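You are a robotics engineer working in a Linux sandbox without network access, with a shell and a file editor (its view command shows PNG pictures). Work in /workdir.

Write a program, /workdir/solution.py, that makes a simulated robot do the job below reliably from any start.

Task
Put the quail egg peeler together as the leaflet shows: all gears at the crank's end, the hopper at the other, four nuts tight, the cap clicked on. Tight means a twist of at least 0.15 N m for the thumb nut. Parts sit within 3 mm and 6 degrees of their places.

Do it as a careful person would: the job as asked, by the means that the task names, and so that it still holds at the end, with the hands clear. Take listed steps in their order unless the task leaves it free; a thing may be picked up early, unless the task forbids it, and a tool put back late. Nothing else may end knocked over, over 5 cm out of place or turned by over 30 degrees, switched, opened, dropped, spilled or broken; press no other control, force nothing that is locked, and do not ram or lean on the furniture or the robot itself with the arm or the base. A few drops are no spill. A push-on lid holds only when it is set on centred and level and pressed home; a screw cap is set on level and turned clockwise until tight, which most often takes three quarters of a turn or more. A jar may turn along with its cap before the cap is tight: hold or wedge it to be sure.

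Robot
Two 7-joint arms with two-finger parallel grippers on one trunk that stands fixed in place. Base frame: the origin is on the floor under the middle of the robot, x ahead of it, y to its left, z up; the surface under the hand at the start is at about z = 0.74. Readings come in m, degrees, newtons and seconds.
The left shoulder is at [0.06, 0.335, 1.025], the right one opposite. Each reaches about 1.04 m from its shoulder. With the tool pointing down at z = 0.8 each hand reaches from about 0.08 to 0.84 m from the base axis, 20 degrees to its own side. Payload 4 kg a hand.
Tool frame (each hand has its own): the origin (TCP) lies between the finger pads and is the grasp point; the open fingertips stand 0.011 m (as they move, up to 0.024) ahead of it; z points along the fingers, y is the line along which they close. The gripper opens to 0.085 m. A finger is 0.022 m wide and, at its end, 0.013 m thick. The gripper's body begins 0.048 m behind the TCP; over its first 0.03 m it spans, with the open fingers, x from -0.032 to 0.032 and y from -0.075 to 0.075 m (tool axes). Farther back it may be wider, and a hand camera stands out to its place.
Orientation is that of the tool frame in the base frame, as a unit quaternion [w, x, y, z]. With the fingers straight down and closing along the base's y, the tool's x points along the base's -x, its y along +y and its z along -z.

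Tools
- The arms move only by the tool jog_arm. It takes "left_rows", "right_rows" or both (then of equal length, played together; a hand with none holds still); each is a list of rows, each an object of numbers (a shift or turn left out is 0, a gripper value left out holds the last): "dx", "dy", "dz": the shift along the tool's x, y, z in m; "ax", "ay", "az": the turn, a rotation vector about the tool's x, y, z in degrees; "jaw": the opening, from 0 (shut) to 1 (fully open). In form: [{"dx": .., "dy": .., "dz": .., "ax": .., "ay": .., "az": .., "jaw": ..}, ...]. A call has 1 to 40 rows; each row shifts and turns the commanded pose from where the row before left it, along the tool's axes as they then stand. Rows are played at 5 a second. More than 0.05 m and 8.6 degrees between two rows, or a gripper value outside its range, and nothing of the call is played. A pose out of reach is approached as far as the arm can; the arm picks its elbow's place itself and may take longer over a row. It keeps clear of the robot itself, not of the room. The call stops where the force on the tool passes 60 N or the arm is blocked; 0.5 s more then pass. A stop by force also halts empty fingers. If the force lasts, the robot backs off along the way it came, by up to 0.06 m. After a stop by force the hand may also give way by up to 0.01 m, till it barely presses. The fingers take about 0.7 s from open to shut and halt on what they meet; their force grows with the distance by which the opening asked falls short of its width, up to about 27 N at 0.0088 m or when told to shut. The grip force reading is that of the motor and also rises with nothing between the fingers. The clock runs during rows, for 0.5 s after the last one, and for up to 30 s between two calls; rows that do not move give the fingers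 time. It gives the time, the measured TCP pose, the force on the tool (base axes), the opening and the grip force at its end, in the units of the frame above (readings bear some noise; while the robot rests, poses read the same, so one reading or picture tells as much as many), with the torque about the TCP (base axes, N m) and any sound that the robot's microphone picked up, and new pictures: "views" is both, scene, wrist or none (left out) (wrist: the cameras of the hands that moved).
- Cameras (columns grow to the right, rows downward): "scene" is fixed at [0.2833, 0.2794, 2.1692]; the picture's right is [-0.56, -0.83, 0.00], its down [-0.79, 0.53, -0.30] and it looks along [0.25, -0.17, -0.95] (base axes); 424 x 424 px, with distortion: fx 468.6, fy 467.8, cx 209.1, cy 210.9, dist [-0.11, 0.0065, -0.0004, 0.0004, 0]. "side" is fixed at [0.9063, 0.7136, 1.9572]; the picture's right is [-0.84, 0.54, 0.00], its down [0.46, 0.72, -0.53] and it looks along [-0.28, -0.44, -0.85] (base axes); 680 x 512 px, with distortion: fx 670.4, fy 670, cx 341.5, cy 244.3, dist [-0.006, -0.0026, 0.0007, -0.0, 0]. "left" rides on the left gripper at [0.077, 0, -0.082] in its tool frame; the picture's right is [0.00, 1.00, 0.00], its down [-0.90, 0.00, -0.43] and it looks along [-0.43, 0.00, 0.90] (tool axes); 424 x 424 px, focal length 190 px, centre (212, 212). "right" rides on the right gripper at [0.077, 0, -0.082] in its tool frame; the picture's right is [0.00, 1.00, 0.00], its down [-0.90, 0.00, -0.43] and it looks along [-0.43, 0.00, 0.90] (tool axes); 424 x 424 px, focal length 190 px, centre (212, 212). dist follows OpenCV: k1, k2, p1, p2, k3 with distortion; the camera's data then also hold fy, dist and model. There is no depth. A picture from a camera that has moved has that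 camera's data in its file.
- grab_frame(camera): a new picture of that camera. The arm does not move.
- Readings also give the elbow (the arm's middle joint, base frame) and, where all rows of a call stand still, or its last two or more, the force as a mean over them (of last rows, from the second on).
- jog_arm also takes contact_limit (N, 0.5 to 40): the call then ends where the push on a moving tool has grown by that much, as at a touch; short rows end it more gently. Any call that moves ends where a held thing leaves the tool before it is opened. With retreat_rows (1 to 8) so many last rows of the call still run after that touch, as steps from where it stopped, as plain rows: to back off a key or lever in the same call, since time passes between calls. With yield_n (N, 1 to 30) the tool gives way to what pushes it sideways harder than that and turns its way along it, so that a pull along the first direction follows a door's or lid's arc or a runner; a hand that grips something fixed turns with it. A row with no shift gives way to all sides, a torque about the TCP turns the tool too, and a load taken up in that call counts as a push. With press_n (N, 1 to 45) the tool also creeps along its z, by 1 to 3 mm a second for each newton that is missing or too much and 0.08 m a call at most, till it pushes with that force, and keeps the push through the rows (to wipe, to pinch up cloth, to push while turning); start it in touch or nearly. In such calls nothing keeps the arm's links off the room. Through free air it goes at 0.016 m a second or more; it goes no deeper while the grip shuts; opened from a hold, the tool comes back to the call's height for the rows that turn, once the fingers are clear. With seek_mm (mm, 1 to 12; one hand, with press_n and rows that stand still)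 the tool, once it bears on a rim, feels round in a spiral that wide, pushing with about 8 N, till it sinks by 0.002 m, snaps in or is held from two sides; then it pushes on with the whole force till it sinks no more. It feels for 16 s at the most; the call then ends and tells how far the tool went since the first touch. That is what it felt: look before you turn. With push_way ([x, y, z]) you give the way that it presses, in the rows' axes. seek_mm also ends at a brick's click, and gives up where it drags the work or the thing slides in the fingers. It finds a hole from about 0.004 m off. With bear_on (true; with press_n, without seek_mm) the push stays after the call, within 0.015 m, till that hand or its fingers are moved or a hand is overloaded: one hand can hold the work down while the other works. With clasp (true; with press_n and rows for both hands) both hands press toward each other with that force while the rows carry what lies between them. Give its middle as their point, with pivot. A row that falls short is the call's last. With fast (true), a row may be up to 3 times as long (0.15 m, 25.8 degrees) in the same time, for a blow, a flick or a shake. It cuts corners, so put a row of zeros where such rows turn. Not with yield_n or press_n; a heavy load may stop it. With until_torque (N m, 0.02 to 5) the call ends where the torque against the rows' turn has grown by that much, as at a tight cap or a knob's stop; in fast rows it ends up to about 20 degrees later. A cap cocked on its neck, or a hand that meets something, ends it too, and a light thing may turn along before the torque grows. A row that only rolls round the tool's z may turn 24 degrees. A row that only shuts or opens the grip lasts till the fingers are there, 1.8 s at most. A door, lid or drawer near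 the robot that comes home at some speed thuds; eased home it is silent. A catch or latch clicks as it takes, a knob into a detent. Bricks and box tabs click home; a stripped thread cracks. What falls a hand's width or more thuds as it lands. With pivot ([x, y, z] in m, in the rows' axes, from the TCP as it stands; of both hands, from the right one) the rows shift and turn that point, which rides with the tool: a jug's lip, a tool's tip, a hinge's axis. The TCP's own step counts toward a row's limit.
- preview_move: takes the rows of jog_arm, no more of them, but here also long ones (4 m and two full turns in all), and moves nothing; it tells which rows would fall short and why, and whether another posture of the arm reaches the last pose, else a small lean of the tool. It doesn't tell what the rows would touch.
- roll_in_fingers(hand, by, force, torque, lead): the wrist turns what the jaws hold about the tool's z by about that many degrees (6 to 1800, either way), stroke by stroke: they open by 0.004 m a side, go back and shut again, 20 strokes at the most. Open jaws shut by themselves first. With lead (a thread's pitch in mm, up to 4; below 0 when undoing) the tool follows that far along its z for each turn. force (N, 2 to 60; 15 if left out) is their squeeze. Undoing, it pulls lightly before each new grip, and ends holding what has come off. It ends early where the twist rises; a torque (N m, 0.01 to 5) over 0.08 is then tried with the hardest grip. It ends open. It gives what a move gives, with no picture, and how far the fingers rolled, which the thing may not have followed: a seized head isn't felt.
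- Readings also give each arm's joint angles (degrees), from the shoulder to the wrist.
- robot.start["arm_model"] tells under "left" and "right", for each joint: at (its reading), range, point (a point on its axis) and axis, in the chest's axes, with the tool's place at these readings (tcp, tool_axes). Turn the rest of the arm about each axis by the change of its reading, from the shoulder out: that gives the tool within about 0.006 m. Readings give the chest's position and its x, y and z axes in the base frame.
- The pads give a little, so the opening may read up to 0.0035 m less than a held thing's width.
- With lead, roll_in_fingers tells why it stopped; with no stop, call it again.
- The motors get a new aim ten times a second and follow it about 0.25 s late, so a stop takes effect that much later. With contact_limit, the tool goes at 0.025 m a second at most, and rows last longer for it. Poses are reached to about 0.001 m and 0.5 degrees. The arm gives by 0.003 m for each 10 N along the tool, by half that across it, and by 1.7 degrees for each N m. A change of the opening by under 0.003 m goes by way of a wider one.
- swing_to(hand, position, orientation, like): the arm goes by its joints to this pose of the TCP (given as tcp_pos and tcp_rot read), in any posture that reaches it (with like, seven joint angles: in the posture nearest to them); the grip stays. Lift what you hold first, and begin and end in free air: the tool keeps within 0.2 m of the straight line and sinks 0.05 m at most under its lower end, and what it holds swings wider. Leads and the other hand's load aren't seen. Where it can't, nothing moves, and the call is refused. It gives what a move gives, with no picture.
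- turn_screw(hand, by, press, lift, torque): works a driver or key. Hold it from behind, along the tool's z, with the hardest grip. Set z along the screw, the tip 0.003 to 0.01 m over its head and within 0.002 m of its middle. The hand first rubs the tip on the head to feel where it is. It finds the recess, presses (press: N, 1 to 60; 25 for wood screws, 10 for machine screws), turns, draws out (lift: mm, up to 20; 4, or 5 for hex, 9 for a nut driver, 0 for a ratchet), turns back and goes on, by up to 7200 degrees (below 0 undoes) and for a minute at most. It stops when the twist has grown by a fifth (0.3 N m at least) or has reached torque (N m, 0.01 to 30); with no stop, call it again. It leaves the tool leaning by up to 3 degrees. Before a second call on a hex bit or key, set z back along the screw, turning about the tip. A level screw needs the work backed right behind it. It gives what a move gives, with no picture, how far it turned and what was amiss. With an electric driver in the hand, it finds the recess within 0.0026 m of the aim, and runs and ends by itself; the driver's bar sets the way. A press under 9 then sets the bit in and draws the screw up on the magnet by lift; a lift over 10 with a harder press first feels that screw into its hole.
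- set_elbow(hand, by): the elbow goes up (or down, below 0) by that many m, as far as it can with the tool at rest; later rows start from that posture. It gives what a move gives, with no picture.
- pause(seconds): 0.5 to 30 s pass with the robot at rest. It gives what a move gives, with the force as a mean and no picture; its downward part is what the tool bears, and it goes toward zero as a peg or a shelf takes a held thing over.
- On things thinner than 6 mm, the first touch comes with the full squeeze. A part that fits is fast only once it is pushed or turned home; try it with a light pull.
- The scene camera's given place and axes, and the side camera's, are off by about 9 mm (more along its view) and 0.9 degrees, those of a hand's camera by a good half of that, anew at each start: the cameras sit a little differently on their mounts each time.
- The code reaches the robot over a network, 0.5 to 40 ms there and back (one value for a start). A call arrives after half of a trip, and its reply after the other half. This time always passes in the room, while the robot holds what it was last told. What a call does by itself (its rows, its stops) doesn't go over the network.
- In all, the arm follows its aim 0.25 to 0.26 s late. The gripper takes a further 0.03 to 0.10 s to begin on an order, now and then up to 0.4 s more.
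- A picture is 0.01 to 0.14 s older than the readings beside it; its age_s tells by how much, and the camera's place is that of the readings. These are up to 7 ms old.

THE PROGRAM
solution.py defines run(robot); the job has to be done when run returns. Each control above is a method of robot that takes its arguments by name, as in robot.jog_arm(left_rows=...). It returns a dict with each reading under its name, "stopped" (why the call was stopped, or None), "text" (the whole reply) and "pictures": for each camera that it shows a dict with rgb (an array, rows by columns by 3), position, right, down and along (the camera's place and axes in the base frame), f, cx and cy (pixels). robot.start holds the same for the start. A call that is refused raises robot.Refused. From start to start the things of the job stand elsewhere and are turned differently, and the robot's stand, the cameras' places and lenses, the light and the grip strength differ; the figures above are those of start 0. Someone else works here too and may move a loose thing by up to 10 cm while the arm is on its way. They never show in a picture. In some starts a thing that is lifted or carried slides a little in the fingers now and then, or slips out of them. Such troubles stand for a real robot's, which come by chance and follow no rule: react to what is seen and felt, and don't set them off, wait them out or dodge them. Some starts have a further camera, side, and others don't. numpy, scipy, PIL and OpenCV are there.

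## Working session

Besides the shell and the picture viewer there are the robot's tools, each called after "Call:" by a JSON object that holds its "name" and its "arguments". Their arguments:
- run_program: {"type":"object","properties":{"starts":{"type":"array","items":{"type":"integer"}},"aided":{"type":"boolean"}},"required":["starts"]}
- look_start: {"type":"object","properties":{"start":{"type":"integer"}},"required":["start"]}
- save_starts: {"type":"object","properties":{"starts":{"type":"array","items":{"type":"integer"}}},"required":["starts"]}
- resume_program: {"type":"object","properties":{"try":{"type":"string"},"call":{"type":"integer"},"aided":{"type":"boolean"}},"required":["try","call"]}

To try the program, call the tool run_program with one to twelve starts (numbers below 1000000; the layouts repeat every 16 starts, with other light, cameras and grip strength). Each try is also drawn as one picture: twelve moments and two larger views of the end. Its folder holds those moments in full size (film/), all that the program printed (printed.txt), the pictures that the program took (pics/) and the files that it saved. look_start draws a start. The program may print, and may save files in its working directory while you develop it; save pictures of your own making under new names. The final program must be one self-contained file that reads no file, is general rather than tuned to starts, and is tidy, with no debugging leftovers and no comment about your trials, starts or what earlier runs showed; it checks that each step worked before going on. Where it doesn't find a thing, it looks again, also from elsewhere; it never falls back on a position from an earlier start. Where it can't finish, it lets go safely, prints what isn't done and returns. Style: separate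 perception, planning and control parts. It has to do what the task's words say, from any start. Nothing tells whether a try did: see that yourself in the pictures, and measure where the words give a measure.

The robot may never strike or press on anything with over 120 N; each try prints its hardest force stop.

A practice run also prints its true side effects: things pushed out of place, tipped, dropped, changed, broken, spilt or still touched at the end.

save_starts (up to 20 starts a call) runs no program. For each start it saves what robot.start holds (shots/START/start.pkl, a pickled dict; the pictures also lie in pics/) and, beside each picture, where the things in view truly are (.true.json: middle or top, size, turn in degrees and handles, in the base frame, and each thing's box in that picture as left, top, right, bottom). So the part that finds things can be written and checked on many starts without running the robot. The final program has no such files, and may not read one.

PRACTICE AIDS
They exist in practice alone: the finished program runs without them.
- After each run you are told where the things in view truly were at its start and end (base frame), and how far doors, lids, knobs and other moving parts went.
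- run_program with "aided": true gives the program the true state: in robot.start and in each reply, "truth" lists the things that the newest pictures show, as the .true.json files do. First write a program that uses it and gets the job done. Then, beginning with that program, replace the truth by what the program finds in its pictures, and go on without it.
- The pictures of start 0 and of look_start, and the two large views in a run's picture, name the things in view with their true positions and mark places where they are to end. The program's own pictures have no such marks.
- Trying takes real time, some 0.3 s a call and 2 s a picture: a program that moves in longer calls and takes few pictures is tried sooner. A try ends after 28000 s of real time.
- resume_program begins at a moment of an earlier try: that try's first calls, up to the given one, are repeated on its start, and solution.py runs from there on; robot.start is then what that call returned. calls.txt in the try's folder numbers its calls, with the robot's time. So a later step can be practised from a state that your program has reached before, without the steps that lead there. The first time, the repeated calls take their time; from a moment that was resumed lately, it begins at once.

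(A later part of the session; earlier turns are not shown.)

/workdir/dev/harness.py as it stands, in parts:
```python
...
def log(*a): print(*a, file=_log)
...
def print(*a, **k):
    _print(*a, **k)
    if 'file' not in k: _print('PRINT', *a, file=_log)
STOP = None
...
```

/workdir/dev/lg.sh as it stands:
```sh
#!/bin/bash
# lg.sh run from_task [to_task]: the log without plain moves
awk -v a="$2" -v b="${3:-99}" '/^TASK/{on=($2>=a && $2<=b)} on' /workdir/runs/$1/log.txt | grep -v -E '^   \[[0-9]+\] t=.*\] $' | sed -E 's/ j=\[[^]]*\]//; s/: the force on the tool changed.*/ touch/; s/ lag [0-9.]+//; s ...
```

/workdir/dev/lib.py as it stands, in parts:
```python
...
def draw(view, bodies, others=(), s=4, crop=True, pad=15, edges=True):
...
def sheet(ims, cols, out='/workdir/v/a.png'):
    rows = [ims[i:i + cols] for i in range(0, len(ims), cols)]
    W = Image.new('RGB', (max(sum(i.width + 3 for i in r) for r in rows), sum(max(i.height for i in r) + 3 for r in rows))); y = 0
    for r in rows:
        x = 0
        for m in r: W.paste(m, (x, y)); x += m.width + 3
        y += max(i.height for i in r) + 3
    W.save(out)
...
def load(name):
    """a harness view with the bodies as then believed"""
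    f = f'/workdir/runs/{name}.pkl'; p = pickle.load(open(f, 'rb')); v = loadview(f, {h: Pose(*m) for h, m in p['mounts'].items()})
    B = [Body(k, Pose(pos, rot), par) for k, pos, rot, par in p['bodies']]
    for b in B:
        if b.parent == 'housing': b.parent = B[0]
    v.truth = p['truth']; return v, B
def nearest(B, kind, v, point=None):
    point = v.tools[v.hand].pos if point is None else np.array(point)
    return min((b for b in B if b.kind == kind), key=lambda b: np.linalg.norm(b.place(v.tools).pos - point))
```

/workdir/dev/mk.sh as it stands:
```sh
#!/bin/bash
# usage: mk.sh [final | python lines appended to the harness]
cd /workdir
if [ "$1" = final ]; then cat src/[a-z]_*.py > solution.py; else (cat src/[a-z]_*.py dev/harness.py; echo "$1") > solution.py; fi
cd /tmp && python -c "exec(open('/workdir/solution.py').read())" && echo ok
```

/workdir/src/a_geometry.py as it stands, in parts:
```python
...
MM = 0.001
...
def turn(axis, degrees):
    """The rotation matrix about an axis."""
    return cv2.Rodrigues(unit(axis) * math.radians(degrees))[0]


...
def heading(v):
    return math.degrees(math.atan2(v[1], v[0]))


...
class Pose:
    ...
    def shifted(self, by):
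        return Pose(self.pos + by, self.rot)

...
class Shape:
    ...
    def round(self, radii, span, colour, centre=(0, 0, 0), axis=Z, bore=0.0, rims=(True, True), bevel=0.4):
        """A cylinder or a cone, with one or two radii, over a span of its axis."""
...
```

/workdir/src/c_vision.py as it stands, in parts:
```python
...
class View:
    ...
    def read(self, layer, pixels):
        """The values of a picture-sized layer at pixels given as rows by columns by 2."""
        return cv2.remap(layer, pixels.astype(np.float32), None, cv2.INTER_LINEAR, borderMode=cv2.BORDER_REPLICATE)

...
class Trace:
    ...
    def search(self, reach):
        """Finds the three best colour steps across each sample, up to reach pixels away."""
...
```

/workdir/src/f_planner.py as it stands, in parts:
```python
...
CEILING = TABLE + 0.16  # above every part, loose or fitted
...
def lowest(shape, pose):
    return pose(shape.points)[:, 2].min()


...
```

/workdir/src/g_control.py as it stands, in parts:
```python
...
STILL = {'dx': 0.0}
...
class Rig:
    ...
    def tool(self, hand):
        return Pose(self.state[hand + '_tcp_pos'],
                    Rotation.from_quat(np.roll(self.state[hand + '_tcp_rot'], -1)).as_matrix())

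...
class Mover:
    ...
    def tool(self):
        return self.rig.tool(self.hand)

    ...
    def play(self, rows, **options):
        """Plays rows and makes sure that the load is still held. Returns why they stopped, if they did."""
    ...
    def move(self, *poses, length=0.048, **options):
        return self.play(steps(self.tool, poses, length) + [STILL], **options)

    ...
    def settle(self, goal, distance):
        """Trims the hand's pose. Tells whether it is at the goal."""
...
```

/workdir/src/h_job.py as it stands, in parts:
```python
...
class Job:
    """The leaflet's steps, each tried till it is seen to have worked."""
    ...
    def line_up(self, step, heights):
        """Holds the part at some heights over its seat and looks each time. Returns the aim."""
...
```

Call:
{"name": "run_program", "arguments": {"starts": [49,50,51,52,55,58], "aided": true}}

```text
start 49: the program ran to its end; ended at 1283 s after 384 calls; force stops 0; side effects: none; picture: runs/020_start49/film.png
truly, at the start (base frame, m): peeler housing middle [0.611, -0.006, 0.806], turned 88.0 degrees; shell basket middle [0.531, 0.296, 0.765], turned -76.0 degrees; bearing plate middle [0.717, -0.22, 0.781], turned -88.0 degrees; clamp bar middle [0.482, -0.288, 0.76], turned -88.0 degrees; bearing plate middle [0.72, -0.344, 0.781], turned -88.0 degrees; clamp bar middle [0.526, -0.287, 0.76], turned -88.0 degrees; rubber roller middle [0.571, -0.289, 0.766], turned -88.0 degrees; rubber roller middle [0.617, -0.288, 0.766], turned -88.0 degrees; feed worm middle [0.663, -0.286, 0.766], turned -88.0 degrees; peeler hood middle [0.675, 0.323, 0.782], turned -93.0 degrees; egg hopper middle [0.684, 0.191, 0.771], turned -93.0 degrees; crown gear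 middle [0.573, 0.166, 0.772], turned -2.0 degrees; crank middle [0.41, 0.366, 0.767], turned -14.0 degrees; thumb nut middle [0.434, -0.219, 0.755], turned 137.0 degrees; thumb nut middle [0.433, -0.26, 0.755], turned -88.0 degrees; thumb nut middle [0.41, -0.31, 0.755], turned 65.0 degrees
truly, at the end (base frame, m): peeler housing middle [0.537, -0.023, 0.806], turned 88.0 degrees; shell basket middle [0.538, -0.039, 0.767], turned -92.0 degrees; bearing plate middle [0.693, -0.25, 0.771], turned -82.0 degrees; clamp bar middle [0.482, -0.288, 0.76], turned -88.0 degrees; bearing plate middle [0.691, 0.033, 0.791], turned -109.0 degrees; clamp bar middle [0.526, -0.287, 0.76], turned -88.0 degrees; rubber roller middle [0.571, -0.289, 0.766], turned -88.0 degrees; rubber roller middle [0.617, -0.288, 0.766], turned -88.0 degrees; feed worm middle [0.663, -0.286, 0.766], turned -88.0 degrees; peeler hood middle [0.675, 0.323, 0.782], turned -93.0 degrees; egg hopper middle [0.684, 0.191, 0.771], turned -93.0 degrees; crown gear middle [0.573, 0.166, 0.772], turned -2.0 degrees; crank middle [0.41, 0.366, 0.767], turned -14.0 degrees; thumb nut middle [0.434, -0.219, 0.755], turned 137.0 degrees; thumb nut middle [0.433, -0.26, 0.755], turned -88.0 degrees; thumb nut middle [0.41, -0.31, 0.755], turned 65.0 degrees
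While fitting the plate: the plate cannot be fitted as it lies in the fingers.
While fitting the plate: the plate is not where it was.
While fitting the plate: the plate is not where it was.
While fitting the plate: no plate is seen.
While fitting the plate: the plate is not where it was.
While fitting the plate: the plate is not where it was.
While fitting the plate: the plate is not where it was.
While fitting the plate: the plate has left the fingers.
Not done: fitting the plate, fitting the roller, fitting the worm, fitting the bar, fitting the nut, running a nut down, tightening a nut, fitting the hood, fitting the hopper, fitting the gear, fitting the crank, fitting the cap, checking the peeler

start 50: the program ran to its end; ended at 1139 s after 409 calls; force stops 0; side effects: none; picture: runs/020_start50/film.png
truly, at the start (base frame, m): peeler housing middle [0.634, 0.149, 0.806], turned 27.0 degrees; shell basket middle [0.583, 0.476, 0.765], turned -90.0 degrees; bearing plate middle [0.773, -0.077, 0.781], turned -90.0 degrees; clamp bar middle [0.535, -0.137, 0.76], turned -90.0 degrees; bearing plate middle [0.771, -0.201, 0.781], turned -90.0 degrees; clamp bar middle [0.579, -0.137, 0.76], turned -90.0 degrees; rubber roller middle [0.624, -0.141, 0.766], turned -90.0 degrees; rubber roller middle [0.67, -0.141, 0.766], turned -90.0 degrees; feed worm middle [0.716, -0.141, 0.766], turned -90.0 degrees; peeler hood middle [0.725, 0.476, 0.782], turned -90.0 degrees; egg hopper middle [0.74, 0.345, 0.771], turned -90.0 degrees; crown gear middle [0.643, 0.331, 0.772], turned 101.0 degrees; crank middle [0.476, 0.496, 0.767], turned -84.0 degrees; thumb nut middle [0.446, -0.005, 0.747], turned -128.0 degrees; thumb nut middle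 [0.487, -0.106, 0.755], turned -90.0 degrees; thumb nut middle [0.482, -0.154, 0.755], turned -101.0 degrees
truly, at the end (base frame, m): peeler housing middle [0.575, 0.125, 0.806], turned 27.0 degrees; shell basket middle [0.561, 0.119, 0.767], turned -153.0 degrees; bearing plate middle [0.637, 0.158, 0.783], turned -63.0 degrees; clamp bar middle [0.486, 0.081, 0.82], turned -63.0 degrees; bearing plate middle [0.485, 0.08, 0.783], turned -63.0 degrees; clamp bar middle [0.637, 0.157, 0.82], turned -63.0 degrees; rubber roller middle [0.553, 0.146, 0.798], turned 27.0 degrees; rubber roller middle [0.577, 0.096, 0.798], turned 27.0 degrees; feed worm middle [0.565, 0.121, 0.806], turned 27.0 degrees; peeler hood middle [0.562, 0.119, 0.822], turned 27.0 degrees; egg hopper middle [0.526, 0.102, 0.863], turned -124.0 degrees; crown gear middle [0.672, 0.176, 0.824], turned 83.0 degrees; crank middle [0.694, 0.186, 0.867], turned 25.0 degrees; thumb nut middle [0.455, 0.14, 0.831], turned -116.0 degrees; thumb nut middle [0.517, 0.019, 0.831], turned -158.0 degrees; thumb nut middle [0.668, 0.097, 0.831], turned -165.0 degrees
The peeler is put together.

start 51: the program ran to its end; ended at 1087 s after 408 calls; force stops 0; side effects: none; picture: runs/020_start51/film.png
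truly, at the start (base frame, m): peeler housing middle [0.597, 0.089, 0.806], turned -90.0 degrees; shell basket middle [0.525, 0.422, 0.765], turned -88.0 degrees; bearing plate middle [0.72, -0.131, 0.781], turned -90.0 degrees; clamp bar middle [0.483, -0.193, 0.76], turned -90.0 degrees; bearing plate middle [0.72, -0.255, 0.781], turned -90.0 degrees; clamp bar middle [0.527, -0.193, 0.76], turned -90.0 degrees; rubber roller middle [0.573, -0.196, 0.766], turned -90.0 degrees; rubber roller middle [0.619, -0.196, 0.766], turned -90.0 degrees; feed worm middle [0.665, -0.196, 0.766], turned -90.0 degrees; peeler hood middle [0.663, 0.443, 0.782], turned 85.0 degrees; egg hopper middle [0.686, 0.296, 0.771], turned -88.0 degrees; crown gear middle [0.608, 0.266, 0.772], turned -24.0 degrees; crank middle [0.421, 0.37, 0.767], turned -37.0 degrees; thumb nut middle [0.423, -0.019, 0.747], turned -145.0 degrees; thumb nut middle [0.387, -0.149, 0.747], turned 35.0 degrees; thumb nut middle [0.413, -0.202, 0.755], turned 6.0 degrees
truly, at the end (base frame, m): peeler housing middle [0.538, 0.074, 0.806], turned -89.0 degrees; shell basket middle [0.539, 0.09, 0.767], turned -89.0 degrees; bearing plate middle [0.54, 0.004, 0.783], turned -179.0 degrees; clamp bar middle [0.537, 0.174, 0.82], turned 1.0 degrees; bearing plate middle [0.537, 0.174, 0.783], turned 1.0 degrees; clamp bar middle [0.54, 0.004, 0.82], turned 1.0 degrees; rubber roller middle [0.566, 0.085, 0.798], turned -89.0 degrees; rubber roller middle [0.511, 0.085, 0.798], turned -89.0 degrees; feed worm middle [0.538, 0.085, 0.806], turned -89.0 degrees; peeler hood middle [0.539, 0.088, 0.822], turned -89.0 degrees; egg hopper middle [0.538, 0.129, 0.863], turned -102.0 degrees; crown gear middle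 [0.54, -0.035, 0.824], turned -50.0 degrees; crank middle [0.541, -0.06, 0.867], turned -88.0 degrees; thumb nut middle [0.472, 0.003, 0.831], turned 148.0 degrees; thumb nut middle [0.605, 0.175, 0.831], turned 83.0 degrees; thumb nut middle [0.469, 0.173, 0.831], turned -44.0 degrees
The peeler is put together.

start 52: the program ran to its end; ended at 886 s after 360 calls; force stops 0; side effects: none; picture: runs/020_start52/film.png
truly, at the start (base frame, m): peeler housing middle [0.68, 0.041, 0.806], turned -76.0 degrees; shell basket middle [0.598, 0.378, 0.765], turned -92.0 degrees; bearing plate middle [0.77, -0.181, 0.781], turned -90.0 degrees; clamp bar middle [0.533, -0.243, 0.76], turned -90.0 degrees; bearing plate middle [0.77, -0.305, 0.781], turned -90.0 degrees; clamp bar middle [0.577, -0.243, 0.76], turned -90.0 degrees; rubber roller middle [0.623, -0.246, 0.766], turned -90.0 degrees; rubber roller middle [0.669, -0.246, 0.766], turned -90.0 degrees; feed worm middle [0.715, -0.246, 0.766], turned -90.0 degrees; peeler hood middle [0.74, 0.374, 0.782], turned -92.0 degrees; egg hopper middle [0.751, 0.243, 0.771], turned -92.0 degrees; crown gear middle [0.651, 0.246, 0.772], turned -92.0 degrees; crank middle [0.487, 0.34, 0.767], turned -64.0 degrees; thumb nut middle [0.455, -0.049, 0.747], turned -19.0 degrees; thumb nut middle [0.462, -0.207, 0.755], turned -33.0 degrees; thumb nut middle [0.444, -0.291, 0.747], turned -55.0 degrees
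truly, at the end (base frame, m): peeler housing middle [0.589, 0.026, 0.806], turned -76.0 degrees; shell basket middle [0.586, 0.04, 0.767], turned -76.0 degrees; bearing plate middle [0.565, 0.123, 0.783], turned -166.0 degrees; clamp bar middle [0.607, -0.042, 0.82], turned 14.0 degrees; bearing plate middle [0.606, -0.042, 0.783], turned -166.0 degrees; clamp bar middle [0.566, 0.123, 0.82], turned 14.0 degrees; rubber roller middle [0.56, 0.03, 0.798], turned -76.0 degrees; rubber roller middle [0.613, 0.044, 0.798], turned -76.0 degrees; feed worm middle [0.587, 0.036, 0.806], turned -76.0 degrees; peeler hood middle [0.74, 0.374, 0.782], turned -92.0 degrees; egg hopper middle [0.751, 0.243, 0.771], turned -92.0 degrees; crown gear middle [0.651, 0.246, 0.772], turned -92.0 degrees; crank middle [0.487, 0.34, 0.767], turned -64.0 degrees; thumb nut middle [0.631, 0.14, 0.832], turned 130.0 degrees; thumb nut middle [0.541, -0.059, 0.831], turned -96.0 degrees; thumb nut middle [0.672, -0.025, 0.832], turned 119.0 degrees
While fitting the basket: the basket has left the fingers.
While fitting the nut: the nut has left the fingers.
While fitting the nut: the fingers did not close on the nut as planned.
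While fitting the nut: the fingers did not close on the nut as planned.
While fitting the nut: the fingers did not close on the nut as planned.
While fitting the nut: the fingers did not close on the nut as planned.
While fitting the nut: the fingers did not close on the nut as planned.
While fitting the nut: the fingers did not close on the nut as planned.
While fitting the nut: the nut is not where it was.
Not done: fitting the nut, tightening a nut, fitting the hood, fitting the hopper, fitting the gear, fitting the crank, fitting the cap, checking the peeler

start 55: the program ran to its end; ended at 1194 s after 446 calls; force stops 0; side effects: none; picture: runs/020_start55/film.png
truly, at the start (base frame, m): peeler housing middle [0.679, -0.06, 0.806], turned -83.0 degrees; shell basket middle [0.571, 0.264, 0.765], turned -89.0 degrees; bearing plate middle [0.77, -0.281, 0.781], turned -90.0 degrees; clamp bar middle [0.533, -0.343, 0.76], turned -90.0 degrees; bearing plate middle [0.77, -0.405, 0.781], turned -90.0 degrees; clamp bar middle [0.577, -0.343, 0.76], turned -90.0 degrees; rubber roller middle [0.623, -0.346, 0.766], turned -90.0 degrees; rubber roller middle [0.669, -0.346, 0.766], turned -90.0 degrees; feed worm middle [0.715, -0.346, 0.766], turned -90.0 degrees; peeler hood middle [0.713, 0.266, 0.782], turned -89.0 degrees; egg hopper middle [0.73, 0.136, 0.771], turned -89.0 degrees; crown gear middle [0.596, 0.135, 0.772], turned -168.0 degrees; crank middle [0.48, 0.24, 0.767], turned 65.0 degrees; thumb nut middle [0.549, -0.208, 0.749], turned 109.0 degrees; thumb nut middle [0.437, -0.236, 0.747], turned 89.0 degrees; thumb nut middle [0.435, -0.362, 0.747], turned 43.0 degrees
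truly, at the end (base frame, m): peeler housing middle [0.625, -0.05, 0.806], turned -84.0 degrees; shell basket middle [0.624, -0.033, 0.767], turned -84.0 degrees; bearing plate middle [0.615, 0.05, 0.783], turned 6.0 degrees; clamp bar middle [0.614, 0.049, 0.82], turned 6.0 degrees; bearing plate middle [0.632, -0.119, 0.783], turned -174.0 degrees; clamp bar middle [0.632, -0.119, 0.82], turned 6.0 degrees; rubber roller middle [0.597, -0.043, 0.798], turned -84.0 degrees; rubber roller middle [0.651, -0.036, 0.798], turned -84.0 degrees; feed worm middle [0.624, -0.04, 0.806], turned -84.0 degrees; peeler hood middle [0.624, -0.033, 0.822], turned -84.0 degrees; egg hopper middle [0.62, 0.007, 0.863], turned -99.0 degrees; crown gear middle [0.637, -0.158, 0.824], turned 170.0 degrees; crank middle [0.64, -0.183, 0.867], turned -83.0 degrees; thumb nut middle [0.546, 0.043, 0.831], turned 48.0 degrees; thumb nut middle [0.682, 0.057, 0.831], turned 126.0 degrees; thumb nut middle [0.565, -0.126, 0.831], turned -12.0 degrees
The peeler is put together.

start 58: the program ran to its end; ended at 708 s after 287 calls; force stops 0; side effects: none; picture: runs/020_start58/film.png
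truly, at the start (base frame, m): peeler housing middle [0.453, 0.038, 0.806], turned -98.0 degrees; shell basket middle [0.483, 0.376, 0.765], turned -90.0 degrees; bearing plate middle [0.67, -0.181, 0.781], turned -90.0 degrees; clamp bar middle [0.433, -0.243, 0.76], turned -90.0 degrees; bearing plate middle [0.67, -0.305, 0.781], turned -90.0 degrees; clamp bar middle [0.477, -0.243, 0.76], turned -90.0 degrees; rubber roller middle [0.523, -0.246, 0.766], turned -90.0 degrees; rubber roller middle [0.569, -0.246, 0.766], turned -90.0 degrees; feed worm middle [0.615, -0.246, 0.766], turned -90.0 degrees; peeler hood middle [0.625, 0.376, 0.782], turned -90.0 degrees; egg hopper middle [0.64, 0.245, 0.771], turned -90.0 degrees; crown gear middle [0.504, 0.243, 0.772], turned -107.0 degrees; crank middle [0.387, 0.378, 0.767], turned -90.0 degrees; thumb nut middle [0.351, -0.141, 0.75], turned 149.0 degrees; thumb nut middle [0.35, -0.211, 0.749], turned 121.0 degrees; thumb nut middle [0.353, -0.266, 0.751], turned 29.0 degrees
truly, at the end (base frame, m): peeler housing middle [0.452, 0.038, 0.806], turned -99.0 degrees; shell basket middle [0.453, 0.054, 0.767], turned -99.0 degrees; bearing plate middle [0.467, 0.137, 0.783], turned -8.0 degrees; clamp bar middle [0.442, -0.031, 0.82], turned -9.0 degrees; bearing plate middle [0.442, -0.03, 0.783], turned -9.0 degrees; clamp bar middle [0.466, 0.137, 0.82], turned -9.0 degrees; rubber roller middle [0.481, 0.045, 0.798], turned -99.0 degrees; rubber roller middle [0.426, 0.052, 0.798], turned -99.0 degrees; feed worm middle [0.454, 0.049, 0.806], turned -99.0 degrees; peeler hood middle [0.625, 0.376, 0.782], turned -90.0 degrees; egg hopper middle [0.64, 0.245, 0.771], turned -90.0 degrees; crown gear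 middle [0.504, 0.243, 0.772], turned -107.0 degrees; crank middle [0.387, 0.378, 0.767], turned -90.0 degrees; thumb nut middle [0.374, -0.021, 0.831], turned -137.0 degrees; thumb nut middle [0.508, -0.041, 0.831], turned -8.0 degrees; thumb nut middle [0.353, -0.266, 0.75], turned 26.0 degrees
While fitting the nut: swing_to was refused: it found no way there; nothing moved.
While fitting the nut: swing_to was refused: it found no way there; nothing moved.
While fitting the nut: swing_to was refused: it found no way there; nothing moved.
While fitting the nut: swing_to was refused: it found no way there; nothing moved.
While fitting the nut: swing_to was refused: it found no way there; nothing moved.
While fitting the nut: swing_to was refused: it found no way there; nothing moved.
While fitting the nut: swing_to was refused: it found no way there; nothing moved.
While fitting the nut: swing_to was refused: it found no way there; nothing moved.
Not done: fitting the nut, running a nut down, tightening a nut, fitting the hood, fitting the hopper, fitting the gear, fitting the crank, fitting the cap, checking the peeler
```

```bash
cd /workdir; W=170 dev/lg.sh 020_start49 3 3 | grep -v "picture\|watch_housing" | head -32; echo; W=170 dev/lg.sh 020_start52 2 2 | grep -v "picture\|watch_housing"| head -14
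```

```text
TASK 3 fitting the plate (1,) after call 70 t=192 wall 18:20:54
  assignment [720.3,-343.2,748.0] yaw 91.3 tilt [0,0] right cost 4.9 grip [27.0,0,67.0] tilt 0 skew 0
  refit plate 0.85 n=130 [720.1,-343.7,748.1] yaw 91.6 tilt [0,0] moved [-0.3,-0.5,0.1] [0,0,0.2] true-fit [-0.1,-0.3,-0.1] yaw -88.0 tilt 0
  refine plate 0.85 [720.1,-343.7,748.0] yaw 91.6 tilt [0,0] true-fit [-0.1,-0.3,0] yaw -88.0 tilt 0
  feel: False off [-1.2,-0.1,0] 
  refit plate 0.78 n=88 in hand moved [0.4,0.2,-0.2] [0,0.1,0] true-fit [0.3,-0.5,-0.3] yaw -2.0 tilt 1
  refit plate 0.84 n=86 in hand moved [0.5,0.1,-0.3] [-0.1,0.3,0] true-fit [0.5,0.1,-0.6] yaw -2.0 tilt 0
   [83] t=218.3 14 r [513.3,47.2,852.2] w=12.1 F=[0.1,-0.6,0] Tz=0.0 stopped in row 6 (right hand) touch
  feel: True off [-0.2,-0.2,38.4] [84.8,0.2,45.3] yaw 90.0 tilt [0.1,0]
   [84] t=221.4 2 r [509.3,46.8,839.2] w=12.1 F=[0,1.1,-0.7] Tz=0.01 the right tool went since the first touch: [-0.0031,-0.0012,-0.0117] | stopped in row 2 (right hand):
  refit plate 0.80 n=88 in hand moved [0.1,0.1,-2.7] [-0.2,-4.4,0.1] true-fit [1.8,-0.6,-0.8] yaw -3.0 tilt 5
   [90] t=229.2 14 r [515.4,47.0,853.1] w=12.1 F=[-0.5,-0.2,-0.9] Tz=0.0 stopped in row 5 (right hand) touch
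  feel: True off [-0.4,-0.4,40.1] [84.8,0.3,47.2] yaw 89.9 tilt [-0.1,-0.2]
   [91] t=250.5 2 r [512.0,47.9,824.1] w=12.1 F=[-0.5,-0.1,1.1] Tz=-0.03 the right tool went since the first touch: [-0.0023,0,0] | stopped in row 2 (right hand): it sank
  refit plate 0.64 n=21 in hand moved [-1.7,0,-0.7] [-0.1,49.2,0] true-fit [2.7,-0.4,9.4] yaw -2.0 tilt 27
   [97] t=274.9 8 r [691.2,19.6,790.3] w=12.1 F=[0.3,-0.8,1.1] Tz=-0.02 stopped in row 4 (right hand) touch
  feel: True off [1.2,0.4,19.2] [104.6,-150.8,15.7] yaw -177.8 tilt [-0.2,-0.3]
PRINT While fitting the plate: the plate cannot be fitted as it lies in the fingers.
  assignment [690.0,60.0,740.0] yaw -90.0 tilt [0,0] left cost 4.6 grip [-27.0,0,67.0] tilt 0 skew 0
  refit plate 0.28 n=93 [691.2,61.4,740.0] yaw -90.0 tilt [0,0] moved [1.2,1.4,0] [0,0,0] true-fit [-0.2,-28.4,18.0] yaw -109.0 tilt 90
  refine plate 0.28 [691.2,61.7,740.0] yaw -90.0 tilt [0,0] true-fit [-0.2,-28.7,18.0] yaw -109.0 tilt 90
PRINT While fitting the plate: the plate is not where it was.
  search plate
     0.29 [859.8,36.6,745.6] yaw 6.0 tilt [1.4,-3.7] true-fit [-166.7,-2.8,12.4] yaw -109.0 tilt 90
     0.28 [690.7,13.6,759.2] yaw 89.6 tilt [3.4,-2.1] true-fit [1.5,21.4,-1.1] yaw -109.0 tilt 90
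  search plate
     0.44 [453.5,-317.2,750.2] yaw 92.6 tilt [-1.7,2.6] true-fit [262.0,96.2,-2.1] yaw -88.0 tilt 0
     0.40 [472.7,-301.9,747.9] yaw 103.9 tilt [-2.8,0.5] true-fit [244.0,80.3,0.1] yaw -88.0 tilt 0
  refit plate 0.52 n=110 [459.4,-330.5,748.9] yaw 93.7 tilt [-3.2,-4.2] moved [2.0,-12.4,-1.4] [-1.5,-6.8,1.4] true-fit [260.0,108.6,-0.8] yaw -88.0 tilt 0
  refine plate 0.48 [455.0,-328.2,748.0] yaw 90.5 tilt [0,0] true-fit [262.0,108.2,0] yaw -88.0 tilt 0
  search plate
     0.47 [372.5,88.3,746.4] yaw 91.5 tilt [-1.4,2.6] true-fit [317.0,-56.1,11.7] yaw -109.0 tilt 90

TASK 2 fitting the basket (0,) after call 52 t=158 wall 18:19:33
  assignment [598.5,379.3,748.0] yaw 88.5 tilt [0,0] left cost 0.3 grip [0,0,32.0] tilt 0 skew 0
  refit basket 0.83 n=139 [598.4,379.2,747.9] yaw 88.5 tilt [0,0] moved [-0.1,-0.2,-0.1] [0,0,0] true-fit [-0.4,-1.2,0.1] yaw -92.0 tilt 0
  refine basket 0.83 [598.4,379.1,748.0] yaw 88.5 tilt [0,0] true-fit [-0.4,-1.1,0] yaw -92.0 tilt 0
  feel: False off [1.1,-0.5,-0.4] 
PRINT While fitting the basket: the basket has left the fingers.
  search basket
     0.90 [599.9,379.1,747.6] yaw 88.1 tilt [-0.1,0] true-fit [-0.9,-1.1,0.4] yaw -92.0 tilt 0
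  refit basket 0.90 n=287 [599.9,379.1,747.6] yaw 88.1 tilt [-0.1,0] moved [0,0,0] [0,0,0] true-fit [-0.9,-1.1,0.4] yaw -92.0 tilt 0
  refine basket 0.90 [599.9,379.1,748.0] yaw 88.1 tilt [0,0] true-fit [-0.9,-1.1,0] yaw -92.0 tilt 0
  assignment [599.9,379.1,748.0] yaw 88.1 tilt [0,0] left cost 0.5 grip [0,0,32.0] tilt 0 skew 0
  refit basket 0.87 n=140 [600.1,379.3,748.0] yaw 88.0 tilt [0,0] moved [0.1,0.1,0] [0,0,-0.1] true-fit [-1.1,-1.3,0] yaw -92.0 tilt 0
  refine basket 0.87 [600.1,379.3,748.0] yaw 88.0 tilt [0,0] true-fit [-1.1,-1.3,0] yaw -92.0 tilt 0
  feel: False off [-0.1,-1.5,0.6] 
```

```bash
cd /workdir && grep -n "^TASK" runs/020_start52/log.txt | tail -1; grep -n "^TASK" runs/020_start58/log.txt | tail -1; awk '/left the fingers/{c++} c==2&&!d{d=NR; print NR}' runs/020_start52/log.txt; grep -n -B14 -A12 "nut has left the fingers" runs/020_start52/log.txt | sed -E 's/ j=\[[^]]*\]//' | cut -c1-210; grep -n -B14 -m1 "REFUSED" runs/020_start58/log.txt | cut -c1-210
```

```text
583:TASK 18 fitting the nut (11,) after call 298 t=788 wall 18:30:17
521:TASK 16 fitting the nut (10,) after call 254 t=672 wall 18:28:41
597
583-TASK 18 fitting the nut (11,) after call 298 t=788 wall 18:30:17
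584-  assignment [485.7, -354.7, 748.0] yaw 0.3 tilt [0.0, 0.0] right cost 2.2 grip [0.0, 0.0, 27.0] tilt 0 skew 0 0s
585-   [299] t=795.6 30 l [341.1, 528.4, 1032.5] w=33.3 F=[-0.4, 0.3, -0.1] Tz=0.0 
586-   [300] t=798.9 13 r [485.0, -353.3, 838.6] w=37.4 F=[-1.2, -0.5, 1.1] Tz=0.0 
587-   [301] picture v083 lag 1.0
588-  refit nut 0.89 n=40 [484.8, -355.2, 748.0] yaw 0.3 tilt [-0.0, 0.0] moved [-1.0, -0.5, -0.0] [-0.0, 0.0, -0.0] true-fit [56.2, 296.2, 76.0] yaw -96.0 tilt 0 0.1s
589-  refine nut 0.90 [484.8, -355.2, 748.0] yaw 0.3 tilt [0.0, 0.0] true-fit [56.2, 296.2, 76.0] yaw -96.0 tilt 0 0s
590-   [302] t=800.2 3 r [484.5, -356.0, 800.1] w=37.4 F=[0.2, 0.4, 0.9] Tz=0.03 
591-   [303] t=802.3 8 r [486.0, -356.4, 776.2] w=37.4 F=[0.1, 0.1, -0.9] Tz=-0.01 
592-  feel: False off [1.2, -1.2, 1.0] 
593-   [304] t=803.3 1 r [485.9, -356.4, 776.3] w=24.0 F=[-0.4, -1.0, 0.1] Tz=-0.01 
594-   [305] t=804.8 5 r [485.7, -355.1, 806.8] w=24.0 F=[0.6, 0.7, 0.0] Tz=0.01 
595-   [306] t=807.3 20 r [488.3, -276.8, 932.1] w=0.1 F=[-0.7, 2.8, 1.9] Tz=0.02 stopped in row 9 (right hand): the held thing left the tool; the commanded pose is now the measured one
596-   [307] t=808.1 1 r [487.4, -281.9, 931.1] w=0.1 F=[0.1, 0.1, -0.7] Tz=-0.02 
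597:PRINT While fitting the nut: the nut has left the fingers.
598-   [308] t=810.0 7 r [492.9, -323.6, 911.3] w=85.3 F=[0.2, -0.8, 0.2] Tz=-0.02 
599-   [309] picture v084 lag 1.0
600-   [310] t=816.4 28 r [482.9, -240.6, 911.1] w=85.3 F=[-0.1, 1.2, 0.5] Tz=0.0 
601-   [311] picture v085 lag 0.8
602-  search nut 3s
603-     0.46 [480.8, -421.2, 740.9] yaw -0.5 tilt [-0.0, -0.1] true-fit [60.2, 362.2, 83.1] yaw -96.0 tilt 0
604-     0.31 [767.9, -448.7, 748.3] yaw -0.1 tilt [0.5, 0.4] true-fit [-95.9, 423.7, 76.7] yaw 119.0 tilt 0
605-  refit nut 0.63 n=52 [480.2, -426.4, 740.9] yaw -0.5 tilt [-0.0, -0.1] moved [-0.7, -5.2, 0.0] [0.0, 0.0, 0.0] true-fit [60.9, 367.4, 83.1] yaw -96.0 tilt 0 0.8s
606-  refine nut 0.63 [480.6, -426.2, 740.0] yaw -0.5 tilt [0.0, 0.0] true-fit [60.4, 367.2, 84.0] yaw -96.0 tilt 0 1s
607-  assignment [480.6, -426.2, 740.0] yaw -0.5 tilt [0.0, 0.0] right cost 0.3 grip [0.0, 0.0, 27.0] tilt 0 skew 0 0s
608-   [312] t=823.2 12 r [480.6, -425.6, 832.3] w=37.4 F=[0.1, -0.8, 0.4] Tz=0.0 
609-   [313] picture v086 lag 0.8
512-  watch_housing True [  0.87 336.8 ] [452.7, 53.7, 740.7] yaw -98.6 tilt [0.0, -0.0] true-fit [1.6, -0.8, -0.7] yaw -99.0 tilt 0 0s
513-  refit nut 0.88 n=40 [85.3, -68.0, 83.8] yaw 0.0 tilt [0.0, 0.0] moved [0.3, 0.0, -0.1] [0.0, 0.0, 0.0] true-fit [1.3, -0.5, -0.4] yaw -136.0 tilt 0 0.1s
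514-   [251] t=658.4 10 l [373.5, -20.3, 851.9] w=32.8 F=[0.9, 0.0, -0.3] Tz=0.0 j=[85, 48, 63, 99, -47, 64, 9] 
515-  feel: False off [0.8, 0.2, 0.5] 
516-   [252] t=660.5 5 l [373.1, -19.6, 850.7] w=32.8 F=[-0.8, 0.8, -0.2] Tz=0.0 j=[91, 61, 83, 100, -62, 79, -49] 
517-   [253] t=672.2 roll_in_fingers l [373.8, -20.7, 850.9] w=36.2 F=[0.4, -0.2, 0.2] Tz=-0.02 j=[90, 58, 80, 99, -60, 76, -40] fingers rolled: 2.0 | strokes: 2 | stopped: the twist at the wrist rose to the to
518-   [254] picture v073 lag 1.4
519-  watch_housing True [  0.88 252.2 ] [452.8, 53.5, 740.6] yaw -98.6 tilt [0.0, 0.0] true-fit [1.5, -0.6, -0.6] yaw -99.0 tilt 0 0s
520-  refit nut 0.89 n=41 [85.0, -68.0, 83.9] yaw -0.0 tilt [0.0, 0.0] moved [0.0, -0.0, 0.1] [0.0, 0.0, -0.0] true-fit [1.2, -0.6, -0.4] yaw -137.0 tilt 0 0.1s
521-TASK 16 fitting the nut (10,) after call 254 t=672 wall 18:28:41
522-  assignment [364.9, -252.4, 754.7] yaw -15.7 tilt [4.9, -53.3] left cost 4.2 grip [3.0, -0.0, 29.0] tilt 10 skew 0 1s
523-   [255] t=680.0 25 l [302.9, -254.5, 931.0] w=36.9 F=[-0.7, -0.3, -0.7] Tz=0.0 j=[93, 52, 15, 63, 33, 72, -90] 
524-   [256] t=680.8 5 l [302.5, -255.8, 919.6] w=36.9 F=[-0.8, 0.7, 0.3] Tz=-0.01 j=[93, 52, 13, 63, 34, 71, -91] 
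525-   [257] t=681.5 4 l [301.6, -254.1, 937.0] w=36.9 F=[0.0, 0.5, 1.1] Tz=0.02 j=[93, 51, 13, 62, 34, 73, -89] 
526:REFUSED swing_to it found no way there; nothing moved
```

```bash
cd /workdir && grep -n -B6 -m1 "basket has left" runs/020_start52/log.txt | sed -E 's/ j=\[[^]]*\]//' | cut -c1-200; sed -n '/\[8[0-9]\] t=/p;/\[9[01]\] t=/p' runs/020_start49/log.txt | sed -E 's/ j=\[[^]]*\]//' | cut -c1-290; cat > /tmp/v.py <<'E'
exec(open('/workdir/dev/lib.py').read())
ims=[]
v,B=load('020_start52/v086'); ims.append(draw(v,[nearest(B,'nut',v)],B,s=330,pad=40))
import re
n=[re.search(r'v\d+',l)[0] for l in open('/workdir/runs/020_start49/log.txt').read().split('TASK 3')[1].split('\n') if 'picture' in l]
for k in n[2:5]:
    v,B=load('020_start49/'+k); ims.append(draw(v,[b for b in B if b.held]+[B[0]],B,s=420,crop=(40,100,384,424)))
sheet(ims,4)
E
python /tmp/v.py
```

```text
166-   [55] t=162.9 3 l [598.6, 380.0, 807.2] w=23.9 F=[0.2, 0.1, -0.3] Tz=0.0 
167-   [56] t=163.8 2 l [598.5, 379.9, 806.4] w=23.9 F=[0.0, -0.8, -0.9] Tz=0.01 
168-   [57] t=166.0 8 l [599.5, 378.6, 780.1] w=23.9 F=[0.6, 0.1, 0.0] Tz=0.02 
169-  feel: False off [1.1, -0.5, -0.4] 
170-   [58] t=166.9 1 l [599.6, 378.5, 780.3] w=10.1 F=[-1.0, 0.2, 3.1] Tz=0.08 
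171-   [59] t=168.4 5 l [599.8, 378.3, 810.0] w=0.0 F=[-0.9, -0.5, -0.4] Tz=-0.01 
172:PRINT While fitting the basket: the basket has left the fingers.
   [80] t=215.2 6 r [512.7, 47.8, 864.4] w=12.1 F=[-0.4, 0.2, -0.9] Tz=-0.03 
   [82] t=216.7 2 r [513.4, 47.4, 865.5] w=12.1 F=[-0.2, 0.2, 0.3] Tz=-0.01 
   [83] t=218.3 14 r [513.3, 47.2, 852.2] w=12.1 F=[0.1, -0.6, 0.0] Tz=0.0 stopped in row 6 (right hand): the force on the tool changed by as much as was asked; the commanded pose now lies on the row's line, as far along as the tool got
   [84] t=221.4 2 r [509.3, 46.8, 839.2] w=12.1 F=[0.0, 1.1, -0.7] Tz=0.01 the right tool went since the first touch: [-0.0031, -0.0012, -0.0117] | stopped in row 2 (right hand): it sank and bears again, or is held from two sides; the commanded pose is now the measured one
   [85] t=222.8 4 r [514.0, 46.9, 864.6] w=12.1 F=[0.1, -0.2, -1.3] Tz=0.02 
   [86] t=224.8 7 r [512.3, 47.4, 865.9] w=12.1 F=[-0.5, 0.8, -0.3] Tz=0.0 
   [88] t=226.7 2 r [515.7, 48.0, 863.0] w=12.1 F=[-0.4, -0.4, -0.8] Tz=0.02 
   [89] t=227.6 2 r [515.8, 46.8, 863.9] w=12.1 F=[0.3, 0.2, -1.1] Tz=-0.01 
   [90] t=229.2 14 r [515.4, 47.0, 853.1] w=12.1 F=[-0.5, -0.2, -0.9] Tz=0.0 stopped in row 5 (right hand): the force on the tool changed by as much as was asked; the commanded pose now lies on the row's line, as far along as the tool got
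   [91] t=250.5 2 r [512.0, 47.9, 824.1] w=12.1 F=[-0.5, -0.1, 1.1] Tz=-0.03 the right tool went since the first touch: [-0.0023, 0.0, 0.0] | stopped in row 2 (right hand): it sank and bears again, or is held from two sides; the commanded pose is now the measured one
```

View /workdir/v/a.png

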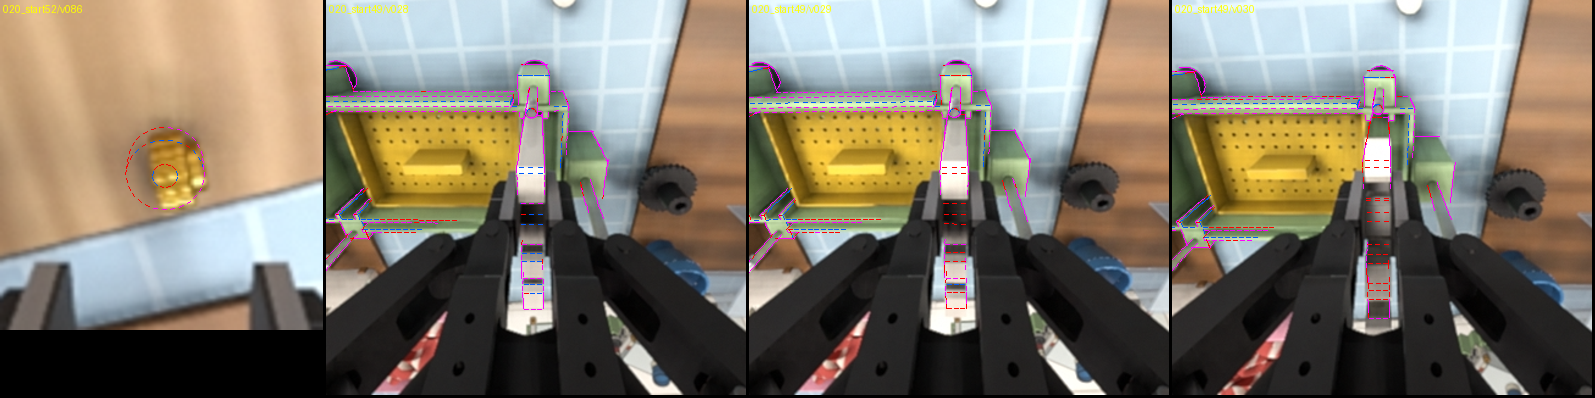

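```bash
cd /workdir && cat > dev/ins.py <<'E'
import glob,re,collections,sys
D=collections.defaultdict(list)
for f in sorted(sum((glob.glob(f'/workdir/runs/{p}_*/log.txt') for p in sys.argv[1:]),[])):
    for t in open(f).read().split('TASK ')[1:]:
        m=re.match(r'\d+ fitting the (\w+)',t)
        if not m: continue
        s=''
        for l in t.split('\n'):
            q=re.match(r'  feel: (\w+) off \[[^,]*,[^,]*, ([-\d.]+)\] \[',l)
            if q: s+=f' {float(q[2])-3:.0f}'
            q=re.search(r'first touch: \[([^\]]*)\]',l)
            if q: s+='s('+','.join(f'{float(x)*1000:.0f}' for x in q[1].split(','))+')'
            if l.startswith('PRINT'): s+='!'
        D[m[1]].append((f.split('start')[1].split('/')[0],s.strip()))
for k,v in D.items():
    plain=[s for _,s in v if re.fullmatch(r'-?\d+',s)]
    print(k,len(v),'plain',len(plain),dict(collections.Counter(plain)),'|',' | '.join(f'{n}: {s[:60]}' for n,s in v if s not in plain))
E
python dev/ins.py 018 019 020
```

```text
basket 17 plain 14 {'-0': 6, '0': 6, '-2': 1, '-1': 1} | 32: !!!!!!! | 42: !!!!!!!!! | 52: ! 0
plate 29 plain 20 {'0': 12, '1': 7, '-0': 1} | 22: 37s(-1,-1,-0) | 24: 37s(-5,-8,-16) 37s(0,0,-35) | 29: 0! 38s(-2,-0,-38) | 35: 36s(-2,-3,-0) | 36: 37s(1,-0,-32) | 37: 35s(-6,-1,-12) 1 | 39: 36s(-0,-1,-36) | 43: 39s(2,2,-38) | 49: 35s(-3,-1,-12) 37s(-2,0,0) 16!!!!!!!!!
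roller 28 plain 26 {'0': 15, '-1': 1, '-0': 7, '1': 3} | 22: 3s(-2,-1,-0) | 37: 18s(-1,-1,-18)
worm 14 plain 13 {'7': 1, '5': 6, '6': 2, '4': 3, '3': 1} | 55: 18s(-1,-1,-11)
bar 27 plain 22 {'0': 9, '1': 8, '2': 1, '-1': 2, '-0': 2} | 29: 23s(-1,-2,-0) | 35: 16s(2,-2,-22) | 36: !!!!!!!!!! | 39: !!!!!!!!! | 50: 6s(-2,0,-0)
nut 47 plain 34 {'0': 18, '-0': 9, '-1': 2, '-2': 1, '1': 2, '2': 2} | 22: 4s(-2,-0,-7) | 24: 6s(-2,-1,-1) | 24: 5s(-3,-1,-1) | 29: 7s(-0,1,-7) | 29: !! 0 | 34: 7s(-0,0,-1) | 34: !! 0 | 35: 11s(-1,1,-8) 11s(-3,2,-8) | 43: 6s(-1,0,-7) | 51: 6s(-1,-0,-7) | 52: !!!!!!!!! | 55: 6s(0,-0,-0) | 58: !!!!!!!!!
hood 10 plain 7 {'2': 1, '-0': 3, '0': 1, '1': 2} | 22: !!!!!!! 4 | 24: !!!!!!! 1 | 35: 10s(-2,0,-1) 4s(-2,-3,-1) 4s(0,5,-0) 4s(-1,4,-0) 5s(-1,-0,-0
hopper 8 plain 7 {'0': 4, '-1': 1, '-0': 2} | 35: 17s(2,-0,-16)
gear 8 plain 6 {'-0': 5, '0': 1} | 34: !! -0 | 35: 49s(-1,-0,-45)
crank 8 plain 2 {'-0': 1, '1': 1} | 29: !!!!!!! 1 | 34: 23s(-1,0,-23) | 35: 8s(-1,0,0) | 37: 22s(-1,1,-0) | 43: 23s(-1,-0,-23) | 55: 22s(-0,-0,-22)
cap 7 plain 4 {'2': 3, '1': 1} | 34: 14s(-0,3,-9) 13s(-0,2,-8) 13s(-0,2,-8) 14s(1,5,-9) 14s(-3,-1 | 35: 2!!!!!!!!!! | 43: ! 13s(-4,-1,-10)! 12s(-1,-1,-8)! 12s(-1,-2,-8) 13s(-2,-2,-9)
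```

```bash
cd /workdir && cat > dev/x1.py <<'E'
RESUME=('020_start49',3,70); STOP=4
def insert(self, step):
    mover, part = self.mover, self.mover.load
    high = CEILING - lowest(part.shape, self.scene.housing.pose @ step.seat)
    first=True
    for mode, off in [(m,o) for m in ('own','s3') for o in ((1.6,0),(-1.6,0),(0,1.8),(1.3,-1.5))]:
        goal = self.line_up(step, (high, step.hover) if first else (step.hover,)); first=False
        goal = goal.shifted(turn(Z, heading(goal.rot[:, 0]))[:, :2] @ off * MM)
        above = goal.shifted(Z * step.hover); mover.settle(above, 0.0008)
        log('MODE',mode,off)
        mover.move(goal.shifted(Z*0.03), length=0.0015, contact_limit=3)
        z0=mover.tool.pos[2]; log('  touch at',round((z0-goal.pos[2])*1000,1), np.round((mover.tool.pos-goal.pos)[:2]*1000,1))
        way=(-mover.tool.rot[2]).tolist()
        if z0>goal.pos[2]+0.033:
          if mode=='s3':
            mover.play([STILL]*2,press_n=3,seek_mm=3,push_way=way)
          else:
            last=np.zeros(3)
            for k in range(1,16):
                p=turn(Z,k*137.5)@X*(0.9+0.12*k)*MM
                d=mover.tool.rot.T@(p-last); last=p
                mover.play([dict(zip(('dx','dy','dz'),map(float,d/2)))]*2,press_n=2.5,push_way=way)
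                if mover.tool.pos[2]<z0-0.003: break
        log('  end at',round((mover.tool.pos[2]-goal.pos[2])*1000,1), np.round((mover.tool.pos-goal.pos)[:2]*1000,1))
        mover.move(mover.tool.shifted(Z*(above.pos[2]-mover.tool.pos[2])), length=0.01)
    self.line_up(step,(step.hover,))
    mover.load=None
    raise SystemExit
Job.insert=insert
_run=run
def run(robot):
    try: _run(robot)
    except SystemExit: pass
E
dev/mk.sh "$(cat dev/x1.py)"
```

```text
ok
```

Call:
{"name": "resume_program", "arguments": {"try": "020_start49", "call": 70, "aided": true}}

```text
start 49: the program ran to its end; ended at 1527 s after 417 calls; force stops 0; side effects: none; picture: runs/021_start49/film.png
truly, at the start (base frame, m): peeler housing middle [0.611, -0.006, 0.806], turned 88.0 degrees; shell basket middle [0.531, 0.296, 0.765], turned -76.0 degrees; bearing plate middle [0.717, -0.22, 0.781], turned -88.0 degrees; clamp bar middle [0.482, -0.288, 0.76], turned -88.0 degrees; bearing plate middle [0.72, -0.344, 0.781], turned -88.0 degrees; clamp bar middle [0.526, -0.287, 0.76], turned -88.0 degrees; rubber roller middle [0.571, -0.289, 0.766], turned -88.0 degrees; rubber roller middle [0.617, -0.288, 0.766], turned -88.0 degrees; feed worm middle [0.663, -0.286, 0.766], turned -88.0 degrees; peeler hood middle [0.675, 0.323, 0.782], turned -93.0 degrees; egg hopper middle [0.684, 0.191, 0.771], turned -93.0 degrees; crown gear middle [0.573, 0.166, 0.772], turned -2.0 degrees; crank middle [0.41, 0.366, 0.767], turned -14.0 degrees; thumb nut middle [0.434, -0.219, 0.755], turned 137.0 degrees; thumb nut middle [0.433, -0.26, 0.755], turned -88.0 degrees; thumb nut middle [0.41, -0.31, 0.755], turned 65.0 degrees
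truly, at the end (base frame, m): peeler housing middle [0.537, -0.023, 0.806], turned 88.0 degrees; shell basket middle [0.538, -0.038, 0.767], turned -92.0 degrees; bearing plate middle [0.717, -0.22, 0.781], turned -88.0 degrees; clamp bar middle [0.482, -0.288, 0.76], turned -88.0 degrees; bearing plate middle [0.743, 0.017, 0.746], turned -79.0 degrees; clamp bar middle [0.526, -0.287, 0.76], turned -88.0 degrees; rubber roller middle [0.571, -0.289, 0.766], turned -88.0 degrees; rubber roller middle [0.617, -0.288, 0.766], turned -88.0 degrees; feed worm middle [0.663, -0.286, 0.766], turned -88.0 degrees; peeler hood middle [0.675, 0.323, 0.782], turned -93.0 degrees; egg hopper middle [0.684, 0.191, 0.771], turned -93.0 degrees; crown gear middle [0.573, 0.166, 0.772], turned -2.0 degrees; crank middle [0.41, 0.366, 0.767], turned -14.0 degrees; thumb nut middle [0.434, -0.219, 0.755], turned 137.0 degrees; thumb nut middle [0.433, -0.26, 0.755], turned -88.0 degrees; thumb nut middle [0.41, -0.31, 0.755], turned 65.0 degrees
While fitting the plate: the plate has left the fingers.
While fitting the plate: the plate is not where it was.
While fitting the plate: the plate is not where it was.
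While fitting the plate: the plate is not where it was.
While fitting the plate: the plate is not where it was.
While fitting the plate: no plate is seen.
While fitting the plate: no plate is seen.
While fitting the plate: no plate is seen.
Not done: fitting the plate, fitting the roller, fitting the worm, fitting the bar, fitting the nut, running a nut down, tightening a nut, fitting the hood, fitting the hopper, fitting the gear, fitting the crank, fitting the cap, checking the peeler
```

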